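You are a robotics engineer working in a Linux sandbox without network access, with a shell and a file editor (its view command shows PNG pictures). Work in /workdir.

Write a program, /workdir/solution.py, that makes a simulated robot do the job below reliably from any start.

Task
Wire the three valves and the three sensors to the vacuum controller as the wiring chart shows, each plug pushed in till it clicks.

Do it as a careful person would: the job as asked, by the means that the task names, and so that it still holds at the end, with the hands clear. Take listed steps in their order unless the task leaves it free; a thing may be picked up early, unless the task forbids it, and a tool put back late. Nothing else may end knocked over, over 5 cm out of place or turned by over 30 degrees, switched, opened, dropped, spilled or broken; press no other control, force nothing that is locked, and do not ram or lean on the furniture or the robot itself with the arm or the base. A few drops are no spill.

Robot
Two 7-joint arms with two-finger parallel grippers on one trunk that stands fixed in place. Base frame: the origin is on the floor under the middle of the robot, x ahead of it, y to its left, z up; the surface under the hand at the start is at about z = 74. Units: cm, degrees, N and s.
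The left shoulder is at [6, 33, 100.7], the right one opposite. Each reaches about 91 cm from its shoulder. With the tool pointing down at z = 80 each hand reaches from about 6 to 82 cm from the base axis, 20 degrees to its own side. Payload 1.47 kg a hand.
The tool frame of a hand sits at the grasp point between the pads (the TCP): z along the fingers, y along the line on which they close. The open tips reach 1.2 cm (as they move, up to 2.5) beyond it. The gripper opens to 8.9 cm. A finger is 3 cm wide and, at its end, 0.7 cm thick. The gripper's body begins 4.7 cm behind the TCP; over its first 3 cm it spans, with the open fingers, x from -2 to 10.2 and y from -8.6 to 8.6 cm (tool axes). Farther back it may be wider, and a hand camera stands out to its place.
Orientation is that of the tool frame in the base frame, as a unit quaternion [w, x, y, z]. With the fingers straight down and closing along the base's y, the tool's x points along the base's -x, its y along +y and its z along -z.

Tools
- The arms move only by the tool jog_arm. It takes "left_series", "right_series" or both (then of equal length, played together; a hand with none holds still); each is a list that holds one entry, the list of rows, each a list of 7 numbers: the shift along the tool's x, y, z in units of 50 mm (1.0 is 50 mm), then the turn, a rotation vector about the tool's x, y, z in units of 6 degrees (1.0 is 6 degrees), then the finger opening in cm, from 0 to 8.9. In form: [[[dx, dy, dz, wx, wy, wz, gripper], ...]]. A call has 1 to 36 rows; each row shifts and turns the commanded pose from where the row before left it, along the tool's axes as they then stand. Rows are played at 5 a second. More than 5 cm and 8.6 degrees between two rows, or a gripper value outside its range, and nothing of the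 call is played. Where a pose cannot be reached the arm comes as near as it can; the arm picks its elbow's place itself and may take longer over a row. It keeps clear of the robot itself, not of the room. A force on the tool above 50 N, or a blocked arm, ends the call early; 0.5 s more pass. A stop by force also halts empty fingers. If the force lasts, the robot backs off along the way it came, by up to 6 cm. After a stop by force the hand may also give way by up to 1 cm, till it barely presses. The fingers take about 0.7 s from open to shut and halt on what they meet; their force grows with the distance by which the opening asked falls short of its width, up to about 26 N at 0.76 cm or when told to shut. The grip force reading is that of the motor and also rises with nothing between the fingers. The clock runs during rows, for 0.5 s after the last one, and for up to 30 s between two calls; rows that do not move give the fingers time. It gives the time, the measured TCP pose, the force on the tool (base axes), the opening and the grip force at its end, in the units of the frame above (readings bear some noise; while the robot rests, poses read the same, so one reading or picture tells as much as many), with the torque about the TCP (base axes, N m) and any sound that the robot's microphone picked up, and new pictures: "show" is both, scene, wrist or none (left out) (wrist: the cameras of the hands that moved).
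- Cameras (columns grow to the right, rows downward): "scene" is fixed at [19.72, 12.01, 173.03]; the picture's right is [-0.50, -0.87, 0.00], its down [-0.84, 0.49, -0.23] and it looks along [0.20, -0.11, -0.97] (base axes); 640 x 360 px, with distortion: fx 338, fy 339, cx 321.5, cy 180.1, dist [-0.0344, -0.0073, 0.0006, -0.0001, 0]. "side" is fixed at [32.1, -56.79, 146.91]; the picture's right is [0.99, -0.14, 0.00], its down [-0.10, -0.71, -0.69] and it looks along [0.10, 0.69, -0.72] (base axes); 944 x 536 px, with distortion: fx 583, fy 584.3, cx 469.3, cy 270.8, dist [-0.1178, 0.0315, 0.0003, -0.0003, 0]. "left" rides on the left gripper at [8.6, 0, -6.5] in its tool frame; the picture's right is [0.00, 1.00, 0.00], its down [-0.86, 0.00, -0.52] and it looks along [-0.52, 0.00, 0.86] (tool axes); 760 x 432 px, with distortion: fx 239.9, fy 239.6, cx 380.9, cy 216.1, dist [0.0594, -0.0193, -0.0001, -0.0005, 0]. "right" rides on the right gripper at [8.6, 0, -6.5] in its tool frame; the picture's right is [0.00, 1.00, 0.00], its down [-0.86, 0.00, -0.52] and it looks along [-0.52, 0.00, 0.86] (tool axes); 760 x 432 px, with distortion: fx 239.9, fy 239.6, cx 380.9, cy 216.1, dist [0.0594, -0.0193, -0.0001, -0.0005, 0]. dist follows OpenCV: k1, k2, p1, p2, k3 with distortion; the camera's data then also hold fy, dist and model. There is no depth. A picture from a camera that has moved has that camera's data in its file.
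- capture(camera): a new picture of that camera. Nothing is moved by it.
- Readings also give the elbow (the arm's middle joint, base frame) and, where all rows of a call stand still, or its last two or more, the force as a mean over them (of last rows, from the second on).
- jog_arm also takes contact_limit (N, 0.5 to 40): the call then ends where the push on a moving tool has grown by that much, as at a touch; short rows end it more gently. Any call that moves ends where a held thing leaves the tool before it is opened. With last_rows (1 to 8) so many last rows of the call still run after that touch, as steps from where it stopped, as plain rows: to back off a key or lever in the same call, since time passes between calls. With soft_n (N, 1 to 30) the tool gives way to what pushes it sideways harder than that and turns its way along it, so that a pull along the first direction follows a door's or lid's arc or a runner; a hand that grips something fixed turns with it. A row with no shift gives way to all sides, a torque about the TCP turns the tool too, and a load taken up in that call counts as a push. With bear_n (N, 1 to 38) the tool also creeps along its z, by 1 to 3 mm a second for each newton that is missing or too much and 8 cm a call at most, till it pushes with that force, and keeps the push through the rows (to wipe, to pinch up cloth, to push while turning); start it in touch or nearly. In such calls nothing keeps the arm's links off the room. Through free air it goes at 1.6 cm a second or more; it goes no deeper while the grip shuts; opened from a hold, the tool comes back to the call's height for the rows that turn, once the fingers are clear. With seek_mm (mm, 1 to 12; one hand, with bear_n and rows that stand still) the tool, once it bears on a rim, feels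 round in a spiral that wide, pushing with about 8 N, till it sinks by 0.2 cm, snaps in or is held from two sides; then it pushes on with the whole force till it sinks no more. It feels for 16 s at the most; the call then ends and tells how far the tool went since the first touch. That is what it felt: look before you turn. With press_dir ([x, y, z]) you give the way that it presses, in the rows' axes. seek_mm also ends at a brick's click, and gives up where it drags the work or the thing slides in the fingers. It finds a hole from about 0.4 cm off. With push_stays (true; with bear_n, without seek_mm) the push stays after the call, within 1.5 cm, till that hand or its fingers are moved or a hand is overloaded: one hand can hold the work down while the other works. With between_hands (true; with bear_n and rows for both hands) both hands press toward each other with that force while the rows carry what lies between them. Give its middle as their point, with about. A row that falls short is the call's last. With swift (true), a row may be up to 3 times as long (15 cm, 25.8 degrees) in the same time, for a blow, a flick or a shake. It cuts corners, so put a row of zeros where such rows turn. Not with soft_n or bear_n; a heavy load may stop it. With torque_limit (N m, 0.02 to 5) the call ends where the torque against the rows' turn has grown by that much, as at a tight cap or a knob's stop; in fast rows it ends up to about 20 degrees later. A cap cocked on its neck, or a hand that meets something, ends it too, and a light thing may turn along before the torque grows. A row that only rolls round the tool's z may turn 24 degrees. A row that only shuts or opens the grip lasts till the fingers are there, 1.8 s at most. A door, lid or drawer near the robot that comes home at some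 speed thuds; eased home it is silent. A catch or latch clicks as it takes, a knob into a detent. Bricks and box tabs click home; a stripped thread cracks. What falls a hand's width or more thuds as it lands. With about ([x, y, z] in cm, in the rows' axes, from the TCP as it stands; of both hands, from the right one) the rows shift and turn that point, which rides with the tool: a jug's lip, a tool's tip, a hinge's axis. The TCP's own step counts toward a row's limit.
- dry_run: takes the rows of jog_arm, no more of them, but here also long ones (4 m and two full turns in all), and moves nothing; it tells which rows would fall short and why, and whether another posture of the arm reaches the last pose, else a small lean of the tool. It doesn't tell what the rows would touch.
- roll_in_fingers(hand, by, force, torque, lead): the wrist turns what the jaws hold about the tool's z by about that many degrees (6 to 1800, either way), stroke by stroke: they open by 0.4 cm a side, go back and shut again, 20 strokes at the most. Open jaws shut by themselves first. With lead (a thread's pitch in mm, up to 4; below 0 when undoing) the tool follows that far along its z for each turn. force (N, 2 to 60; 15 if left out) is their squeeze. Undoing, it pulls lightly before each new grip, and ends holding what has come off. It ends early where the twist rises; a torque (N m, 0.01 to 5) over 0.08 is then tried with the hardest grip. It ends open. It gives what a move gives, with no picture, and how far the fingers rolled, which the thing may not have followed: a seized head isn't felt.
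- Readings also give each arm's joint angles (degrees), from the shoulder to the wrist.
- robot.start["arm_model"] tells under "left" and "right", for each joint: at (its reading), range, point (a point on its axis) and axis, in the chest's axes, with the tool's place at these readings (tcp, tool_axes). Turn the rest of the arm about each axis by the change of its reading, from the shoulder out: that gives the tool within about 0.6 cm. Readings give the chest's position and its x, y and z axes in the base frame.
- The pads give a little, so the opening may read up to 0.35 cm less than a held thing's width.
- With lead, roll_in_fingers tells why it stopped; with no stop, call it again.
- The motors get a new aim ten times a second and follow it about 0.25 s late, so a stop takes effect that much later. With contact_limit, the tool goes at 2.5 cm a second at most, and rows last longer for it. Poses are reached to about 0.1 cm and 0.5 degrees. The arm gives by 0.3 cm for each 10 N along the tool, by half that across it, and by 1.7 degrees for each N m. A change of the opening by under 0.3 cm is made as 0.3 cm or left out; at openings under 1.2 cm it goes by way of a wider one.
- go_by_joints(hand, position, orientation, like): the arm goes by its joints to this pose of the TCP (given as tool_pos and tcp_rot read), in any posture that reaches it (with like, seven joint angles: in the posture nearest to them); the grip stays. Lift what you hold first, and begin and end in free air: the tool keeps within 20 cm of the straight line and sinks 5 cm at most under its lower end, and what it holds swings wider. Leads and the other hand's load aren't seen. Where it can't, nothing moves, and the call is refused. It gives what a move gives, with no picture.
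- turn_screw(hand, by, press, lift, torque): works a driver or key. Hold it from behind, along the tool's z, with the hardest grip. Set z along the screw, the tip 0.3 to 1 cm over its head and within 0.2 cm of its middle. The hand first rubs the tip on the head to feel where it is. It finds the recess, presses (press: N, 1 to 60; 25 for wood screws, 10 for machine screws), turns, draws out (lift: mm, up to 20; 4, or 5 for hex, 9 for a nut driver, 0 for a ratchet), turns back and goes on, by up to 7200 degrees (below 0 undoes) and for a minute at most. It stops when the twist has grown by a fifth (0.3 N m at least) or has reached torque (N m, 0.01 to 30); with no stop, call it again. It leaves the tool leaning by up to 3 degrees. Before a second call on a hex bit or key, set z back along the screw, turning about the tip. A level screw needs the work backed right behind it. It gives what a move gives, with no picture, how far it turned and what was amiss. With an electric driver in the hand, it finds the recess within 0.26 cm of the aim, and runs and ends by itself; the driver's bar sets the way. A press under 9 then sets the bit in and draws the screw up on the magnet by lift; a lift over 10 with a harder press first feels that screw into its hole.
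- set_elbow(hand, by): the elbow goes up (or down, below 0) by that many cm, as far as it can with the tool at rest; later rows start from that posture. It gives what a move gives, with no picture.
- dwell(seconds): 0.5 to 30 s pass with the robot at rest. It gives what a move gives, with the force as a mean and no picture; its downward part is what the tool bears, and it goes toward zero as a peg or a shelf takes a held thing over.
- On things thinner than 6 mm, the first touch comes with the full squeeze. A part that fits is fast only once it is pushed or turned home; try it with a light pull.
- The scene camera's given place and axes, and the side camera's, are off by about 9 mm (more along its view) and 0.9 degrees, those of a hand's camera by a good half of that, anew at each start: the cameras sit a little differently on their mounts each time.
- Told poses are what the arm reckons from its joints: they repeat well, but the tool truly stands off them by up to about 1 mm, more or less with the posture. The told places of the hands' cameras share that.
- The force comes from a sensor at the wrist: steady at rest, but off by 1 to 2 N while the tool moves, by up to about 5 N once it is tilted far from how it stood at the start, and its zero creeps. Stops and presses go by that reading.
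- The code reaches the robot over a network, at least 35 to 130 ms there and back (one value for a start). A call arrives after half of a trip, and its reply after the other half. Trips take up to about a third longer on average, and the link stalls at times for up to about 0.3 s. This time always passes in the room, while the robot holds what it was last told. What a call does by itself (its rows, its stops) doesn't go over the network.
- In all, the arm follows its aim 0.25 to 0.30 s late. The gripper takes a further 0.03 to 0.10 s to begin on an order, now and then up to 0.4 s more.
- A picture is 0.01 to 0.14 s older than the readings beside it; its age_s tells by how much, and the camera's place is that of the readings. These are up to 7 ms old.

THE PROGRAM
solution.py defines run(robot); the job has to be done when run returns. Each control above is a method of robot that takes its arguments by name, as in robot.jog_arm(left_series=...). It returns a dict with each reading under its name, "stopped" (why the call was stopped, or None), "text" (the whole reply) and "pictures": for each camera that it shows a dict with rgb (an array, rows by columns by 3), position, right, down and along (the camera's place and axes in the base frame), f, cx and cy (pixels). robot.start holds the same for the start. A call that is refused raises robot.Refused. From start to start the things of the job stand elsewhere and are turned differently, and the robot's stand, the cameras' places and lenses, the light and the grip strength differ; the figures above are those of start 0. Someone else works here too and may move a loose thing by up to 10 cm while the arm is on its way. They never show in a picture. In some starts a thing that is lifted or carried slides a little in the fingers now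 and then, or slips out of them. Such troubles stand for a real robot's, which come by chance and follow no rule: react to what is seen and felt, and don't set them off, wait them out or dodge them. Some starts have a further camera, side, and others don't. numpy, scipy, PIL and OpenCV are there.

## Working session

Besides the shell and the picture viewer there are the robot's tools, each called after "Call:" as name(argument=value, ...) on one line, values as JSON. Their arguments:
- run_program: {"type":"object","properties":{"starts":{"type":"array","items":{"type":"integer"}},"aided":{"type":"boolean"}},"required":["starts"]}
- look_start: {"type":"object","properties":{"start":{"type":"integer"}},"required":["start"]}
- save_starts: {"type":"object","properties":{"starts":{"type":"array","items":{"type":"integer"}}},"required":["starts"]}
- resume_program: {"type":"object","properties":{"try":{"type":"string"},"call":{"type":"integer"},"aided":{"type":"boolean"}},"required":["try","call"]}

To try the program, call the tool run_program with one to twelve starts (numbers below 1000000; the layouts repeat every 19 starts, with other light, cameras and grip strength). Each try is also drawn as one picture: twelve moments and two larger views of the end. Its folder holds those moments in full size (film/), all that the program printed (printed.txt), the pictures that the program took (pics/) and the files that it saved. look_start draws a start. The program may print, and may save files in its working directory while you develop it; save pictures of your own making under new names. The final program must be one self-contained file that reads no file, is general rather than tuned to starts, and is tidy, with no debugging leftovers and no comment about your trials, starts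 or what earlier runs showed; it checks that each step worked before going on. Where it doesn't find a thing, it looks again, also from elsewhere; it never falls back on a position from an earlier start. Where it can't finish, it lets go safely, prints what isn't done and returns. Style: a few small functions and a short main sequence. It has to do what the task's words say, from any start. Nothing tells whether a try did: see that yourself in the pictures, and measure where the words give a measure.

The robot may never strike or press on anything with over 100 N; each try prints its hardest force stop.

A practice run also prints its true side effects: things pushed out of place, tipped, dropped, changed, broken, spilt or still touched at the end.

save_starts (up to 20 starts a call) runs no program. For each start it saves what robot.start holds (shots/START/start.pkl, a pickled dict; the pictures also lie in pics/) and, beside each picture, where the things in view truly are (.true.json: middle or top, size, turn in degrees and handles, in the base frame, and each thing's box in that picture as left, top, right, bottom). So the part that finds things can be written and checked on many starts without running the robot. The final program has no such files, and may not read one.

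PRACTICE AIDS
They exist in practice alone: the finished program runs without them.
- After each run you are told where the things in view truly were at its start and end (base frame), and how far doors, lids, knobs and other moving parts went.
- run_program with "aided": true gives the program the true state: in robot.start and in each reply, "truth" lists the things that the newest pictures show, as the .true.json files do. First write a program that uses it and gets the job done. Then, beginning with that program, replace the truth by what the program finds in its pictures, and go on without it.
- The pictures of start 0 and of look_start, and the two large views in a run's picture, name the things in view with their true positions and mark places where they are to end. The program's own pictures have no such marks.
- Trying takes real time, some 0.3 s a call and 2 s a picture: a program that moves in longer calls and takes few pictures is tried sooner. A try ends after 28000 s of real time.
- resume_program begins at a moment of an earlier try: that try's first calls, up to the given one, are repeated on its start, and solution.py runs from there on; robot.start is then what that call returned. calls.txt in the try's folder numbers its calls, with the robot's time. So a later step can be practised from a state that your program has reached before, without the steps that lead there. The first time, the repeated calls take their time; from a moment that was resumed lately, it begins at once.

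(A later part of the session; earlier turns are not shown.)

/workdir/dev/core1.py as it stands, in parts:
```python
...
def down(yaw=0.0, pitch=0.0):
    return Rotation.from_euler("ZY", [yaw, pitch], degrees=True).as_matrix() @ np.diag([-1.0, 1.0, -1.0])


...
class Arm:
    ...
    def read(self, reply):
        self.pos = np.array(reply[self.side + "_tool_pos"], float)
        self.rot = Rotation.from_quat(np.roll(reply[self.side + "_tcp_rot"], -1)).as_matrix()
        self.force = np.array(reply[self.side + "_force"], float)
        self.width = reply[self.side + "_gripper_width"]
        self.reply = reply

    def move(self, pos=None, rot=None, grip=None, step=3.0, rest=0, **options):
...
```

Call:
run_program(starts=[0,12], aided=true)

```text
start 0: the program ran to its end; ended at 412 s after 277 calls; force stops 1, the hardest at 50 N; side effects: none; picture: runs/007_start0/film.png
truly, at the start (base frame, cm): orange lead middle [31.5, 13.6, 74.5]; orange plug middle [40.6, 11.0, 74.6], turned 64.0 degrees; orange plug middle [38.6, 7.6, 74.6], turned 63.0 degrees; orange lead middle [33.6, 18.9, 74.3]; orange plug middle [42.6, 21.6, 74.6], turned 96.0 degrees; orange plug middle [42.8, 18.0, 74.6], turned 98.0 degrees; orange lead middle [31.5, 34.5, 74.3]; orange plug middle [40.9, 33.7, 74.6], turned 71.0 degrees; orange plug middle [39.4, 29.4, 74.6], turned 71.0 degrees; blue lead middle [38.6, -0.2, 74.3]; blue plug middle [48.1, 2.0, 74.6], turned 89.0 degrees; blue plug middle [48.0, -2.6, 74.6], turned 89.0 degrees; blue lead middle [30.3, -5.9, 74.3]; blue plug middle [40.0, -6.5, 74.6], turned 73.0 degrees; blue plug middle [38.7, -10.9, 74.6], turned 73.0 degrees; blue lead middle [37.0, -22.0, 74.3]
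truly, at the end (base frame, cm): orange lead middle [42.7, 14.8, 76.1]; orange plug middle [51.3, 21.8, 77.5], turned 90.0 degrees; orange plug middle [51.2, 8.0, 77.6], turned 88.0 degrees; orange lead middle [42.8, 21.2, 75.9]; orange plug middle [51.8, 26.5, 77.6], turned 90.0 degrees; orange plug middle [51.4, 15.6, 77.5], turned 88.0 degrees; orange lead middle [44.0, 21.4, 76.4]; orange plug middle [51.5, 31.2, 77.5], turned 91.0 degrees; orange plug middle [51.8, 11.7, 77.6], turned 90.0 degrees; blue lead middle [42.5, -4.7, 75.9]; blue plug middle [51.5, 0.3, 77.6], turned 90.0 degrees; blue plug middle [51.5, -9.8, 77.5], turned 90.0 degrees; blue lead middle [43.9, -5.2, 76.6]; blue plug middle [52.0, 4.1, 77.6], turned 90.0 degrees; blue plug middle [52.0, -14.5, 77.6], turned 89.0 degrees; blue lead middle [41.7, -17.9, 75.2]

start 12: the program ran to its end; ended at 341 s after 229 calls; force stops 0; side effects: none; picture: runs/007_start12/film.png
truly, at the start (base frame, cm): orange lead middle [34.6, 7.6, 74.3]; orange plug middle [43.8, 10.1, 74.6], turned 91.0 degrees; orange plug middle [43.8, 5.5, 74.6], turned 91.0 degrees; orange lead middle [30.4, 19.3, 74.3]; orange plug middle [39.4, 16.6, 74.6], turned 59.0 degrees; orange plug middle [37.2, 12.5, 74.6], turned 60.0 degrees; orange lead middle [30.2, 18.6, 74.9]; orange plug middle [35.2, 26.3, 74.6], turned -29.0 degrees; orange plug middle [38.5, 21.5, 74.6], turned -76.0 degrees; blue lead middle [33.6, -7.6, 74.5]; blue plug middle [41.4, -1.9, 74.7], turned 113.0 degrees; blue plug middle [43.1, -5.8, 74.7], turned 111.0 degrees; blue lead middle [35.0, -11.1, 74.3]; blue plug middle [44.8, -11.7, 74.6], turned 72.0 degrees; blue plug middle [43.1, -16.1, 74.6], turned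 76.0 degrees; blue lead middle [28.4, -25.7, 74.3]
truly, at the end (base frame, cm): orange lead middle [46.4, 7.3, 80.9]; orange plug middle [47.7, 12.0, 74.7], turned 95.0 degrees; orange plug middle [51.8, 2.9, 77.6], turned 90.0 degrees; orange lead middle [44.2, 16.4, 76.3]; orange plug middle [51.8, 26.2, 77.6], turned 90.0 degrees; orange plug middle [51.8, 6.7, 77.6], turned 89.0 degrees; orange lead middle [42.7, 15.9, 77.2]; orange plug middle [51.7, 10.5, 77.7], turned -89.0 degrees; orange plug middle [51.4, 21.5, 77.7], turned -89.0 degrees; blue lead middle [41.7, -5.8, 75.4]; blue plug middle [51.4, -4.7, 77.6], turned 90.0 degrees; blue plug middle [50.6, -6.8, 74.7], turned 101.0 degrees; blue lead middle [43.0, -16.4, 75.9]; blue plug middle [51.5, -8.5, 77.5], turned 90.0 degrees; blue plug middle [51.5, -24.2, 77.5], turned 90.0 degrees; blue lead middle [28.4, -25.7, 74.3]
```

```bash
cd /workdir; grep -v '^#' runs/007_start0/log.txt | cut -c1-190 | head -64; grep -n "50 N" runs/007_start0/log.txt | cut -c1-120
```

```text
   16 cal [-0.34  0.36  0.24 -0.32 -0.18 -0.16 53.32  5.86 77.49  0.08] (7 6 6 7 12) 0.47
   19 [001_survey] survey 6 6 (([38.61  7.5 ] -26) ([40.54 10.91] -26) ([42.55 21.51] 6) ([41.03 33.61] -18) ([42.78 17.93] 8) ([39.45 29.28] -18))
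   19   pairs ((0 1) (2 4) (3 5)) [2.94 3.27 2.91] margin 7.85
   21 [002_hover] hover (([42.94 18.01] 7.40 0.00)) TRUE [-0.14  0.01  0.01] dyaw 1 tilt 90
   25 grasp [ 0.04  0.07 -0.05] 1.28 [ 0.1 -0.3  0.3]
   29 [003_hand] inhand -0.86 2.22 0.12 1.20 TRUE [-0.74  0.07  1.92] yaw 90.0 tilt 90
   30   aligned [ 0.02 -0.    0.02] [-0.    0.11  0.04]
   31   touch [-0.74  0.01  0.01] [ 0.4 -0.4 -0.1] False True
   32   bear {'seek_mm': 5} [-0.43  0.05  0.09] [-8.4  1.2 -3.8] [-2.75  0.91  0.15] False None
   34 INSERT 3 False
   36 [004_survey] survey 5 5 (([45.56 24.12] 35) ([38.77  7.83] -24) ([39.38 29.25] -18) ([40.88 33.58] -17) ([41.   10.99] -26))
   36   pairs ((0 1) (2 5) (3 4)) [3.9  2.85 2.83] margin 46.25
   38 [005_hover] hover (([45.7  24.29] 36.30 0.00)) TRUE [0.   0.01 0.11] dyaw -0 tilt 90
   42 grasp [ 0.68 -0.05  0.43] 1.25 [ 0.1 -0.3  0.4]
   46 [006_hand] inhand -1.24 1.86 0.16 1.19 TRUE [-0.37  0.08  2.44] yaw 90.0 tilt 90
   50   aligned [-0.08 -0.08 -0.06] [-0.34 -0.8  -0.08]
   51   touch [-0.29 -0.04  0.06] [ 1.8 -1.8 -1.1] False True
   52   bear {} [ 0.4  -0.06  0.02] [-23.9  -2.   11.8] [-0.34  0.92 -0.19] True None
   54 INSERT 1 True
   56 [007_survey] survey 4 4 (([38.75  7.83] -23) ([40.66 11.16] -27) ([40.88 33.63] -17) ([39.38 29.28] -17))
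   56   pairs ((0 1) (2 3)) [3.04 2.88] margin 50.09
   58 [008_hover] hover (([38.89  7.89] -24.70 0.00)) TRUE [-0.13  0.06  0.11] dyaw 1 tilt 90
   61   touch at [1.4  0.06 0.04]
   62 grasp [1.39 0.06 0.04] 1.28 [ 0.  -0.2  0.2]
   66 [009_hand] inhand -1.92 1.08 0.16 1.18 TRUE [0.46 0.14 1.91] yaw 90.0 tilt 89
   70   aligned [-0.06  0.07  0.09] [ 0.11 -0.23 -0.19]
   71   touch [0.2  0.03 0.03] [0.3 0.1 1.7] False True
   72   bear {} [0.49 0.02 0.05] [-24.2   6.6  14. ] [ 0.34  0.   -0.08] False None
   74 INSERT 5 False
   76 [010_survey] survey 3 3 (([39.43 29.29] -18) ([40.86 33.64] -18) ([49.23 12.74] 6))
   76   pairs ((0 3) (1 2)) [3.83 2.74] margin 50.43
   78 [011_hover] hover (([48.92 12.74] 8.70 0.00)) TRUE [-0.11  0.08  0.11] dyaw 0 tilt 90
   82 grasp [ 1.1   0.01 -0.05] 1.25 [0.  1.  2.7]
   86 [012_hand] inhand -1.92 1.30 0.11 1.11 TRUE [0.31 0.08 1.99] yaw 90.0 tilt 90
   88   aligned [ 0.06  0.01 -0.01] [-0.34 -0.11  0.04]
   89   touch [ 0.01 -0.06  0.06] [ 0.1 -1.  -0.2] False True
   90   bear {} [ 0.53 -0.08  0.05] [-23.    1.2  12.1] [-0.11  0.11 -0.08] False None
   92 INSERT 2 False
   94 [013_survey] survey 2 2 (([40.85 33.61] -17) ([39.42 29.26] -18))
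   94   pairs ((0 1)) [2.99] margin None
   96 [014_hover] hover (([41.05 33.74] -17.90 0.00)) TRUE [-0.13 -0.09  0.01] dyaw -1 tilt 90
  100 grasp [ 1.03  0.06 -0.04] 1.28 [-0.1 -0.2  0.2]
  104 [015_hand] inhand -1.72 1.52 0.18 1.11 TRUE [0.17 0.07 1.9 ] yaw 90.0 tilt 90
  107   aligned [-0.02  0.   -0.01] [-0.23 -0.    0.04]
  108   touch [-0.   -0.06  0.06] [ 0.6 -0.3  0.5] False True
  109   bear {} [ 0.56 -0.06  0.01] [-25.1   2.7  11.9] [-0.11 -0.    0.04] False None
  111 INSERT 0 False
  113 [016_survey] survey 1 1 (([45.53 23.01] -32))
  113   pairs ((0 1)) [3.94] margin None
  115 [017_hover] hover (([45.89 22.95] -33.40 0.01)) TRUE [-0.1  -0.01  0.11] dyaw -1 tilt 90
  119 grasp [0.99 0.07 0.02] 1.28 [-0.1 -0.2  0.6]
  123 [018_hand] inhand -1.36 1.66 0.12 1.19 TRUE [-0.22  0.03  1.96] yaw 90.0 tilt 90
  127   aligned [ 0.04  0.09 -0.04] [-0.23  0.11 -0.19]
  128   touch [-0.42  0.06  0.03] [0.6 0.5 1.8] False True
  129   bear {} [0.51 0.01 0.01] [-30.8  11.6  14.6] [ 0.46  0.57 -0.08] True None
  131 INSERT 4 True
  133 [019_end] end
  147 cal [ 0.35  0.03  0.21 -0.69  0.05  0.08 53.3   6.06 77.53  0.05] (5 4 5 5 6) 0.39
  150 [020_survey] survey 6 6 (([48.13  2.1 ] 0) ([ 46.25 -19.41] 1) ([ 38.64 -10.85] -18) ([40.   -6.46] -17) ([ 46.52 -24.01] 0) ([48.02 -2.52] -1))
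  150   pairs ((0 5) (1 4) (2 3)) [3.31 2.97 2.89] margin 49.72
  152 [021_hover] hover (([ 38.63 -10.87] -16.40 0.00)) TRUE [ 0.07 -0.01 -0.03] dyaw -1 tilt 90
  156 grasp [0.14 0.06 0.08] 1.28 [ 0.1  0.3 -0.4]
  160 [022_hand] inhand -0.92 2.04 0.03 1.01 TRUE [-0.79  0.01  2.05] yaw 90.0 tilt 90
  164   aligned [0.03 0.01 0.1 ] [ 0.   -0.11 -0.17]
218:# 269       > stops so far: 1, the hardest at 50 N | stopped in row 2 (right hand): the force on the tool passed its
219:# 270       > stops so far: 1, the hardest at 50 N | stopped in row 2 (right hand): the force on the tool changed by
221:# 271       > stops so far: 1, the hardest at 50 N
223:# 272       > stops so far: 1, the hardest at 50 N
224:# 273       > stops so far: 1, the hardest at 50 N
226:# 274       > stops so far: 1, the hardest at 50 N
228:# 276       > stops so far: 1, the hardest at 50 N
229:# 277       > stops so far: 1, the hardest at 50 N
```

```bash
cd /workdir; grep '>' runs/007_start0/log.txt | head -12 | cut -c1-300; cat > dev/e5.py <<'E'
def run(robot):
    np.set_printoptions(precision=2, suppress=True, linewidth=200)
    a = Arm(robot, 'left'); a.grip = 0.0
    def show(tag, pic=False):
        s = ''
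        if pic:
            T = [t for t in robot.capture(camera='left')['truth'] if 'plug' in t['name']]
            t = min(T, key=lambda t: np.linalg.norm(t['centre'] - a.pos))
            s = (t['centre'], t['yaw'], t['tilt'])
        print(tag, a.pos, 'rot', np.degrees(Rotation.from_matrix(a.rot @ down().T).as_rotvec()), 'F', a.force, 'M', a.reply['left_wrist_torque'], 'SNAP' if 'snap' in a.reply['text'] else '', s)
    show('start', True)
    for i in range(11):
        a.move(a.aim + (0.4 if i == 0 else 0.25) * X, rest=1); show('step %d' % i, i % 2 == 0)
        if 'snap' in a.reply['text']: break
E
cat dev/core1.py dev/e5.py > solution.py
```

```text
#  31       > stopped in row 7 (left hand): the force on the tool changed by as much as was asked; the commanded pose now lies on the row's line, as far along as the tool got
#  32       > the left tool went since the first touch: [0.23, 0.06, 0.09]
#  51       > stopped in row 10 (left hand): the force on the tool changed by as much as was asked; the commanded pose now lies on the row's line, as far along as the tool got
#  52       > heard: snap
#  61       > stopped in row 6 (left hand): the force on the tool changed by as much as was asked; the commanded pose now lies on the row's line, as far along as the tool got
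#  71       > stopped in row 11 (left hand): the force on the tool changed by as much as was asked; the commanded pose now lies on the row's line, as far along as the tool got
#  89       > stopped in row 11 (left hand): the force on the tool changed by as much as was asked; the commanded pose now lies on the row's line, as far along as the tool got
# 108       > stopped in row 10 (left hand): the force on the tool changed by as much as was asked; the commanded pose now lies on the row's line, as far along as the tool got
# 128       > stopped in row 8 (left hand): the force on the tool changed by as much as was asked; the commanded pose now lies on the row's line, as far along as the tool got
# 129       > heard: snap
# 165       > stopped in row 7 (right hand): the force on the tool changed by as much as was asked; the commanded pose now lies on the row's line, as far along as the tool got
# 166       > the right tool went since the first touch: [1.51, 0.07, 0.17] | heard: snap | stopped in row 9 (right hand): it sank and bears again, or is held from two sides; the commanded pose is now the measured one
```

Call:
resume_program(try="007_start0", call=30, aided=true)

```text
start 0: the program ran to its end; ended at 50 s after 18 calls; force stops 0; side effects: vc orange lead1 b is still touched; picture: runs/008_start0/film.png
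truly, at the start (base frame, cm): orange lead middle [31.5, 13.6, 74.5]; orange plug middle [40.6, 11.0, 74.6], turned 64.0 degrees; orange plug middle [38.6, 7.6, 74.6], turned 63.0 degrees; orange lead middle [33.6, 18.9, 74.3]; orange plug middle [42.6, 21.6, 74.6], turned 96.0 degrees; orange plug middle [42.8, 18.0, 74.6], turned 98.0 degrees; orange lead middle [31.5, 34.5, 74.3]; orange plug middle [40.9, 33.7, 74.6], turned 71.0 degrees; orange plug middle [39.4, 29.4, 74.6], turned 71.0 degrees; blue lead middle [38.6, -0.2, 74.3]; blue plug middle [48.1, 2.0, 74.6], turned 89.0 degrees; blue plug middle [48.0, -2.6, 74.6], turned 89.0 degrees; blue lead middle [30.3, -5.9, 74.3]; blue plug middle [40.0, -6.5, 74.6], turned 73.0 degrees; blue plug middle [38.7, -10.9, 74.6], turned 73.0 degrees; blue lead middle [37.0, -22.0, 74.3]
truly, at the end (base frame, cm): orange lead middle [31.5, 13.7, 74.3]; orange plug middle [40.7, 11.3, 74.7], turned 63.0 degrees; orange plug middle [38.8, 8.0, 74.7], turned 66.0 degrees; orange lead middle [40.6, 16.1, 75.2]; orange plug middle [45.7, 24.2, 74.7], turned 126.0 degrees; orange plug middle [51.4, 15.5, 77.4], turned 90.0 degrees; orange lead middle [31.5, 34.5, 74.3]; orange plug middle [40.9, 33.7, 74.6], turned 71.0 degrees; orange plug middle [39.4, 29.4, 74.6], turned 71.0 degrees; blue lead middle [38.6, -0.2, 74.3]; blue plug middle [48.1, 2.0, 74.6], turned 89.0 degrees; blue plug middle [48.0, -2.6, 74.6], turned 89.0 degrees; blue lead middle [30.3, -5.9, 74.3]; blue plug middle [40.0, -6.5, 74.6], turned 73.0 degrees; blue plug middle [38.7, -10.9, 74.6], turned 73.0 degrees; blue lead middle [37.0, -22.0, 74.3]
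start [49.7  15.45 79.41] rot [0.   0.11 0.11] F [-0.1 -0.1 -0.2] M [0.02, -0.01, 0.01]  ([50.4, 15.5, 77.5], 90.0, 90)
step 0 [50.1  15.43 79.44] rot [0.   0.11 0.  ] F [-0.6 -0.1  1. ] M [0.19, 0.08, 0.04]  ([50.8, 15.5, 77.5], 90.0, 91)
step 1 [50.27 15.43 79.43] rot [0.   0.34 0.  ] F [-3.1 -0.5  1.5] M [0.02, 0.04, 0.0]  
step 2 [50.38 15.44 79.42] rot [0.11 0.34 0.  ] F [-5.9  0.   3. ] M [0.02, 0.04, 0.01]  ([51.1, 15.5, 77.5], 90.0, 91)
step 3 [50.49 15.43 79.43] rot [ 0.11  0.46 -0.11] F [-8.8 -0.3  4.6] M [0.05, 0.03, 0.0]  
step 4 [50.57 15.44 79.45] rot [0.11 0.57 0.  ] F [-12.4   0.7   6.5] M [0.06, 0.07, 0.04]  ([51.3, 15.5, 77.5], 90.0, 91)
step 5 [50.69 15.41 79.41] rot [ 0.23  0.8  -0.11] F [-16.2   0.6   7.5] M [0.09, 0.05, 0.04]  
step 6 [50.73 15.41 79.36] rot [ 0.23  1.15 -0.11] F [-19.4   1.1   8.5] M [0.08, 0.11, 0.05]  ([51.4, 15.5, 77.5], 90.0, 93)
step 7 [50.79 15.41 79.28] rot [ 0.34  1.49 -0.23] F [-22.8   1.3   9.1] M [0.1, 0.25, 0.05]  
step 8 [50.85 15.4  79.22] rot [ 0.34  1.83 -0.23] F [-25.2   1.1   9.4] M [0.06, 0.32, 0.06]  ([51.4, 15.5, 77.4], 90.0, 95)
step 9 [50.97 15.42 79.14] rot [ 0.34  1.95 -0.34] F [-26.9   1.7   9.4] M [0.04, 0.41, 0.07]  
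step 10 [51.13 15.41 79.06] rot [ 0.46  2.18 -0.34] F [-28.3   1.8   9.3] M [0.04, 0.43, 0.07]  ([51.4, 15.5, 77.4], 90.0, 97)
```

```bash
cd /workdir; python3 - <<'E'
s=open('dev/e5.py').read()
s=s[:s.index("    for i in range(11)")]+'''    zero = a.force.copy()
    for i in range(12):
        f = a.force - zero
        tilt = Rotation.from_matrix(a.rot @ down().T).as_rotvec()
        a.move(a.aim + (0.5 if i == 0 else 0.25) * X + [0, 0.035 * f[1], 0.035 * f[2] + (0.04 if f[0] < -1.5 else 0)], Rotation.from_rotvec(-0.7 * tilt).as_matrix() @ a.aim_rot); show('step %d' % i, i % 2 == 0)
        if 'snap' in a.reply['text']: break
    show('end', True); print(a.aim)
'''
open('dev/e6.py','w').write(s)
E
cat dev/core1.py dev/e6.py > solution.py
```

```text
(no output)
```

Call:
resume_program(try="007_start0", call=30, aided=true)

```text
start 0: the program ran to its end; ended at 45 s after 14 calls; force stops 0; side effects: vc orange lead1 b is still touched; picture: runs/009_start0/film.png
truly, at the start (base frame, cm): orange lead middle [31.5, 13.6, 74.5]; orange plug middle [40.6, 11.0, 74.6], turned 64.0 degrees; orange plug middle [38.6, 7.6, 74.6], turned 63.0 degrees; orange lead middle [33.6, 18.9, 74.3]; orange plug middle [42.6, 21.6, 74.6], turned 96.0 degrees; orange plug middle [42.8, 18.0, 74.6], turned 98.0 degrees; orange lead middle [31.5, 34.5, 74.3]; orange plug middle [40.9, 33.7, 74.6], turned 71.0 degrees; orange plug middle [39.4, 29.4, 74.6], turned 71.0 degrees; blue lead middle [38.6, -0.2, 74.3]; blue plug middle [48.1, 2.0, 74.6], turned 89.0 degrees; blue plug middle [48.0, -2.6, 74.6], turned 89.0 degrees; blue lead middle [30.3, -5.9, 74.3]; blue plug middle [40.0, -6.5, 74.6], turned 73.0 degrees; blue plug middle [38.7,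 -10.9, 74.6], turned 73.0 degrees; blue lead middle [37.0, -22.0, 74.3]
truly, at the end (base frame, cm): orange lead middle [31.5, 13.7, 74.3]; orange plug middle [40.7, 11.3, 74.7], turned 63.0 degrees; orange plug middle [38.8, 8.0, 74.7], turned 66.0 degrees; orange lead middle [40.9, 16.0, 75.5]; orange plug middle [45.8, 24.3, 74.7], turned 128.0 degrees; orange plug middle [51.8, 15.5, 77.6], turned 90.0 degrees; orange lead middle [31.5, 34.5, 74.3]; orange plug middle [40.9, 33.7, 74.6], turned 71.0 degrees; orange plug middle [39.4, 29.4, 74.6], turned 71.0 degrees; blue lead middle [38.6, -0.2, 74.3]; blue plug middle [48.1, 2.0, 74.6], turned 89.0 degrees; blue plug middle [48.0, -2.6, 74.6], turned 89.0 degrees; blue lead middle [30.3, -5.9, 74.3]; blue plug middle [40.0, -6.5, 74.6], turned 73.0 degrees; blue plug middle [38.7, -10.9, 74.6], turned 73.0 degrees; blue lead middle [37.0, -22.0, 74.3]
start [49.7  15.45 79.41] rot [0.   0.11 0.11] F [-0.1 -0.1 -0.2] M [0.02, -0.01, 0.01]  ([50.4, 15.5, 77.5], 90.0, 90)
step 0 [50.16 15.44 79.46] rot [0.   0.11 0.  ] F [-1.1 -1.4  0.9] M [0.04, 0.02, -0.03]  ([50.9, 15.5, 77.6], 90.0, 91)
step 1 [50.32 15.43 79.47] rot [0.11 0.34 0.  ] F [-4.8 -0.5  2.1] M [0.04, 0.0, 0.0]  
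step 2 [50.43 15.43 79.45] rot [ 0.23  0.11 -0.11] F [-7.2 -0.2  1.9] M [0.02, 0.04, 0.01]  ([51.1, 15.5, 77.6], 90.0, 91)
step 3 [50.5  15.43 79.45] rot [ 0.11  0.11 -0.23] F [-9.5  0.3  1.6] M [0.03, 0.1, 0.02]  
step 4 [50.54 15.42 79.47] rot [0.   0.46 0.23] F [-11.5  -1.2   1. ] M [0.04, 0.16, -0.02]  ([51.3, 15.5, 77.6], 90.0, 91)
step 5 [50.63 15.43 79.46] rot [0.   0.34 0.  ] F [-14.8   0.1   1.6] M [0.04, 0.21, 0.01]  
step 6 [50.89 15.45 79.47] rot [0.   0.34 0.  ] F [-13.2  -0.1  -0.8] M [0.03, 0.27, 0.01]  ([51.6, 15.5, 77.6], 90.0, 91)
step 7 [51.04 15.43 79.47] rot [ 0.    0.34 -0.23] F [-15.6   0.    0. ] M [0.05, 0.35, 0.06] SNAP 
end [51.04 15.43 79.47] rot [ 0.    0.34 -0.23] F [-15.6   0.    0. ] M [0.05, 0.35, 0.06] SNAP ([51.8, 15.5, 77.6], 90.0, 91)
[51.95 15.37 79.99]
```

```bash
cd /workdir && ls && cat dev/core1.py && cat dev/core2.py
```

```text
build.sh
cal.pkl
dev
geo.py
lay.py
mont.py
montage.py
pics
runs
shots
solution.py
start0
t_cal.py
t_cal2.py
t_pl.py
v
from collections import namedtuple
from itertools import permutations

import cv2
import numpy as np
from scipy import ndimage as ndi
from scipy.optimize import least_squares, linear_sum_assignment, minimize
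from scipy.spatial.transform import Rotation

X, Y, Z = np.eye(3)
BENCH_Z = 74.0
SOCKET_Y = np.array([25.3, 20.6, 15.9, 9.5, 5.7, 1.9, -1.9, -5.7, -9.5, -15.9, -20.6, -25.3])
SOCKET_Z = 3.55
OPEN = 8.9


def turned(yaw):
    return Rotation.from_euler("z", yaw, degrees=True).as_matrix()


def down(yaw=0.0, pitch=0.0):
    return Rotation.from_euler("ZY", [yaw, pitch], degrees=True).as_matrix() @ np.diag([-1.0, 1.0, -1.0])


class View:
    def __init__(self, picture, mount=np.zeros(6)):
        self.picture = picture
        told = np.array([picture["right"], picture["down"], picture["along"]], float).T
        self.axes = told @ Rotation.from_rotvec(mount[3:], degrees=True).as_matrix()
        self.place = np.array(picture["position"], float) + told @ mount[:3]

    def project(self, points):
        p = self.picture
        c = (np.asarray(points, float) - self.place) @ self.axes
        x, y = np.moveaxis(c[..., :2] / np.maximum(c[..., 2:], 1e-3), -1, 0)
        k1, k2, p1, p2, k3 = p["dist"]
        r = np.minimum(x * x + y * y, 4.0)
        u = x * k + 2 * p1 * x * y + p2 * (r + 2 * x * x)
        v = y * k + 2 * p2 * x * y + p1 * (r + 2 * y * y)
        return np.stack([p["f"] * u + p["cx"], p["fy"] * v + p["cy"]], -1)

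    def sample(self, image, points):
        uv = np.clip(self.project(points), -1e4, 1e4).astype(np.float32)
        return cv2.remap(image, uv[..., 0], uv[..., 1], cv2.INTER_LINEAR)

    def balanced(self):
        rgb = self.picture["rgb"].astype(np.float32)
        return rgb / np.median(rgb[::4, ::4].reshape(-1, 3), 0)

    def tint(self):
        rgb = self.balanced()
        return (rgb[..., 0] - rgb[..., 2]) / (rgb[..., 0] + rgb[..., 2] + 0.2)


def sheet(origin, right, below, width, height, scale):
    u = np.arange(-round(width * scale / 2), round(width * scale / 2) + 1) / scale
    v = np.arange(-round(height * scale / 2), round(height * scale / 2) + 1) / scale
    return origin + u[None, :, None] * right + v[:, None, None] * below


class Arm:
    def __init__(self, robot, side):
        self.robot, self.side = robot, side
        self.mount = np.zeros(6)
        self.read(robot.start)
        self.aim, self.aim_rot, self.grip = self.pos, self.rot, OPEN

    def read(self, reply):
        self.pos = np.array(reply[self.side + "_tool_pos"], float)
        self.rot = Rotation.from_quat(np.roll(reply[self.side + "_tcp_rot"], -1)).as_matrix()
        self.force = np.array(reply[self.side + "_force"], float)
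        self.width = reply[self.side + "_gripper_width"]
        self.reply = reply

    def move(self, pos=None, rot=None, grip=None, step=3.0, rest=0, **options):
        pos = self.aim if pos is None else np.array(pos, float)
        rot = self.aim_rot if rot is None else rot
        self.grip = self.grip if grip is None else grip
        shift, turn = pos - self.aim, Rotation.from_matrix(self.aim_rot.T @ rot).as_rotvec(degrees=True)
        n = int(min(36 - rest, np.ceil(max(np.linalg.norm(shift) / step, np.linalg.norm(turn) / 7, 1))))
        rows = []
        for i in range(n):
            axes = self.aim_rot @ Rotation.from_rotvec(turn * i / n, degrees=True).as_matrix()
            rows.append([*(shift @ axes / n / 5).tolist(), *(turn / n / 6).tolist(), self.grip])
        rows += [[0.0] * 6 + [self.grip]] * rest
        self.read(self.robot.jog_arm(**{self.side + "_series": [rows]}, **options))
        self.aim, self.aim_rot = (self.pos, self.rot) if self.reply["stopped"] else (pos, rot)
        return not self.reply["stopped"]

    def look(self):
        return View(self.robot.capture(camera=self.side)["pictures"][self.side], self.mount)


def label_pattern(scale):
    y, z = sheet(np.array([0, 1.8]), np.array([-1, 0]), np.array([0, -1]), 56, 3.6, scale).transpose(2, 0, 1)
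    bars = (abs(y) > 0.45) & (abs(y) < 11.3) & (z > 2.7)
    tags = (abs(abs(y)[..., None] - SOCKET_Y[:3]).min(-1) < 1.65) & (z > 1.45)
    return ((bars | tags) * np.sign(y)).astype(np.float32)


def spot_rig(view):
    """Rough place and yaw of the socket row, from the pattern of its coloured labels."""
    tint, pattern, best = view.tint(), label_pattern(4), (0.0, None, None)
    for yaw in range(-12, 13, 3):
        for x in np.arange(35, 80, 0.4):
            points = sheet(np.array([x, 0, BENCH_Z + SOCKET_Z + 1.8]), -turned(yaw) @ Y, -Z, 110, 4.6, 4)
            match = cv2.matchTemplate(view.sample(tint, points), pattern, cv2.TM_CCORR_NORMED)
            _, score, _, (u, v) = cv2.minMaxLoc(match)
            if score > best[0]:
                best = score, points[v + len(pattern) // 2, u + pattern.shape[1] // 2] - 1.8 * Z, yaw
    return best


def peak(score):
    """Highest value of a map and its place (column, row) from the map's middle, between pixels."""
    v, u = np.unravel_index(score[1:-1, 1:-1].argmax(), score[1:-1, 1:-1].shape)
    around = score[v:v + 3, u:u + 3]
    fine = [np.clip((c - a) / max(2 * (2 * b - a - c), 1e-9), -0.5, 0.5) for a, b, c in (around[1], around[:, 1])]
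    return around[1, 1], np.array([u + 1, v + 1]) + fine - (np.array(score.shape[::-1]) - 1) / 2


def fingertips(fingers):
    """Pixels of the two open fingertips, in a picture where only the fingers are dark."""
    tips = []
    for left in (215, 440):
        part = cv2.resize(fingers[230:320, left:left + 110], None, fx=4, fy=4, interpolation=cv2.INTER_CUBIC)
        dark = part < (np.percentile(part, 5) + np.percentile(part, 70)) / 2
        labels, _ = ndi.label(dark)
        rows, columns = np.nonzero(labels == np.bincount(labels[dark]).argmax())
        top = np.sort(rows)[100] - 3
        tips.append([left + (columns[rows < top + 28].mean() - 1.5) / 4, 230 + (top - 2) / 4])
    return np.array(tips)


def socket_pattern(index, scale):
    r = np.linalg.norm(sheet(np.zeros(3), X, Y, 1.3, 1.3, scale), axis=-1)
    shape = np.exp(-((r - 0.36) / 0.09) ** 2) if index < 3 else -1 / (1 + np.exp((r - (0.35 if index < 6 else 0.25)) / 0.04))
    return shape.astype(np.float32)


def socket_pixels(view, sockets, yaw, fingers, reach):
    """(index, pixel) of each socket that this view shows within reach of where it is expected."""
    grey, found, across = view.picture["rgb"].mean(2).astype(np.float32), [], -turned(yaw) @ Y
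    for index, socket in enumerate(sockets):
        sight = socket - view.place
        if sight @ turned(yaw) @ X < 0.5 * np.linalg.norm(sight):
            continue
        points = sheet(socket, across, -Z, 1.3 + 2 * reach, 1.3 + 2 * reach, 20)
        score, (u, v) = peak(cv2.matchTemplate(view.sample(grey, points), socket_pattern(index, 20), cv2.TM_CCOEFF_NORMED))
        centre = socket + (u * across - v * Z) / 20
        free = view.sample(fingers, sheet(centre, across, -Z, 1.3, 1.3, 5)).min() > 0.5 * np.median(fingers)
        if free and score > (0.45 if index < 3 else 0.75):
            found.append((index, view.project(centre)))
    return found


def socket_row(x, yaw, z, offsets):
    return np.array([x, 0, z]) + np.outer(offsets, turned(yaw) @ Y)


def calibrate(shots, centre, yaw):
    """Fit the camera's true mount and the socket row to the fingertips and sockets in several shots."""
    fingers = np.max([s["picture"]["rgb"].mean(2) for s in shots], 0).astype(np.float32)
    tips = fingertips(fingers)
    tip_places = [shots[0]["pos"] + shots[0]["rot"] @ (FINGERTIP * [1, side, 1]) for side in (-1, 1)]

    def row(q):
        return q[6:9] + np.outer(SOCKET_Y + q[10:], turned(q[9]) @ Y)

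    def misfit(q, seen):
        errors = [q[:3] / 5, q[3:6] / 1.0, q[10:] / 0.3, 3 * (View(shots[0]["picture"], q[:6]).project(tip_places) - tips).ravel()]
        for shot, found in zip(shots, seen):
            view = View(shot["picture"], q[:6])
            errors += [view.project(row(q)[index]) - pixel for index, pixel in found]
        return np.concatenate(errors)

    q = np.r_[np.zeros(6), centre, yaw, np.zeros(12)]
    for reach in (0.9, 0.5, 0.3):
        seen = [socket_pixels(View(s["picture"], q[:6]), row(q), q[9], fingers, reach) for s in shots]
        q = least_squares(misfit, q, args=(seen,), loss="soft_l1").x
    return q, row(q), seen, misfit(q, seen)
FINGERTIP = np.array([1.5, 4.87, 1.13])
```

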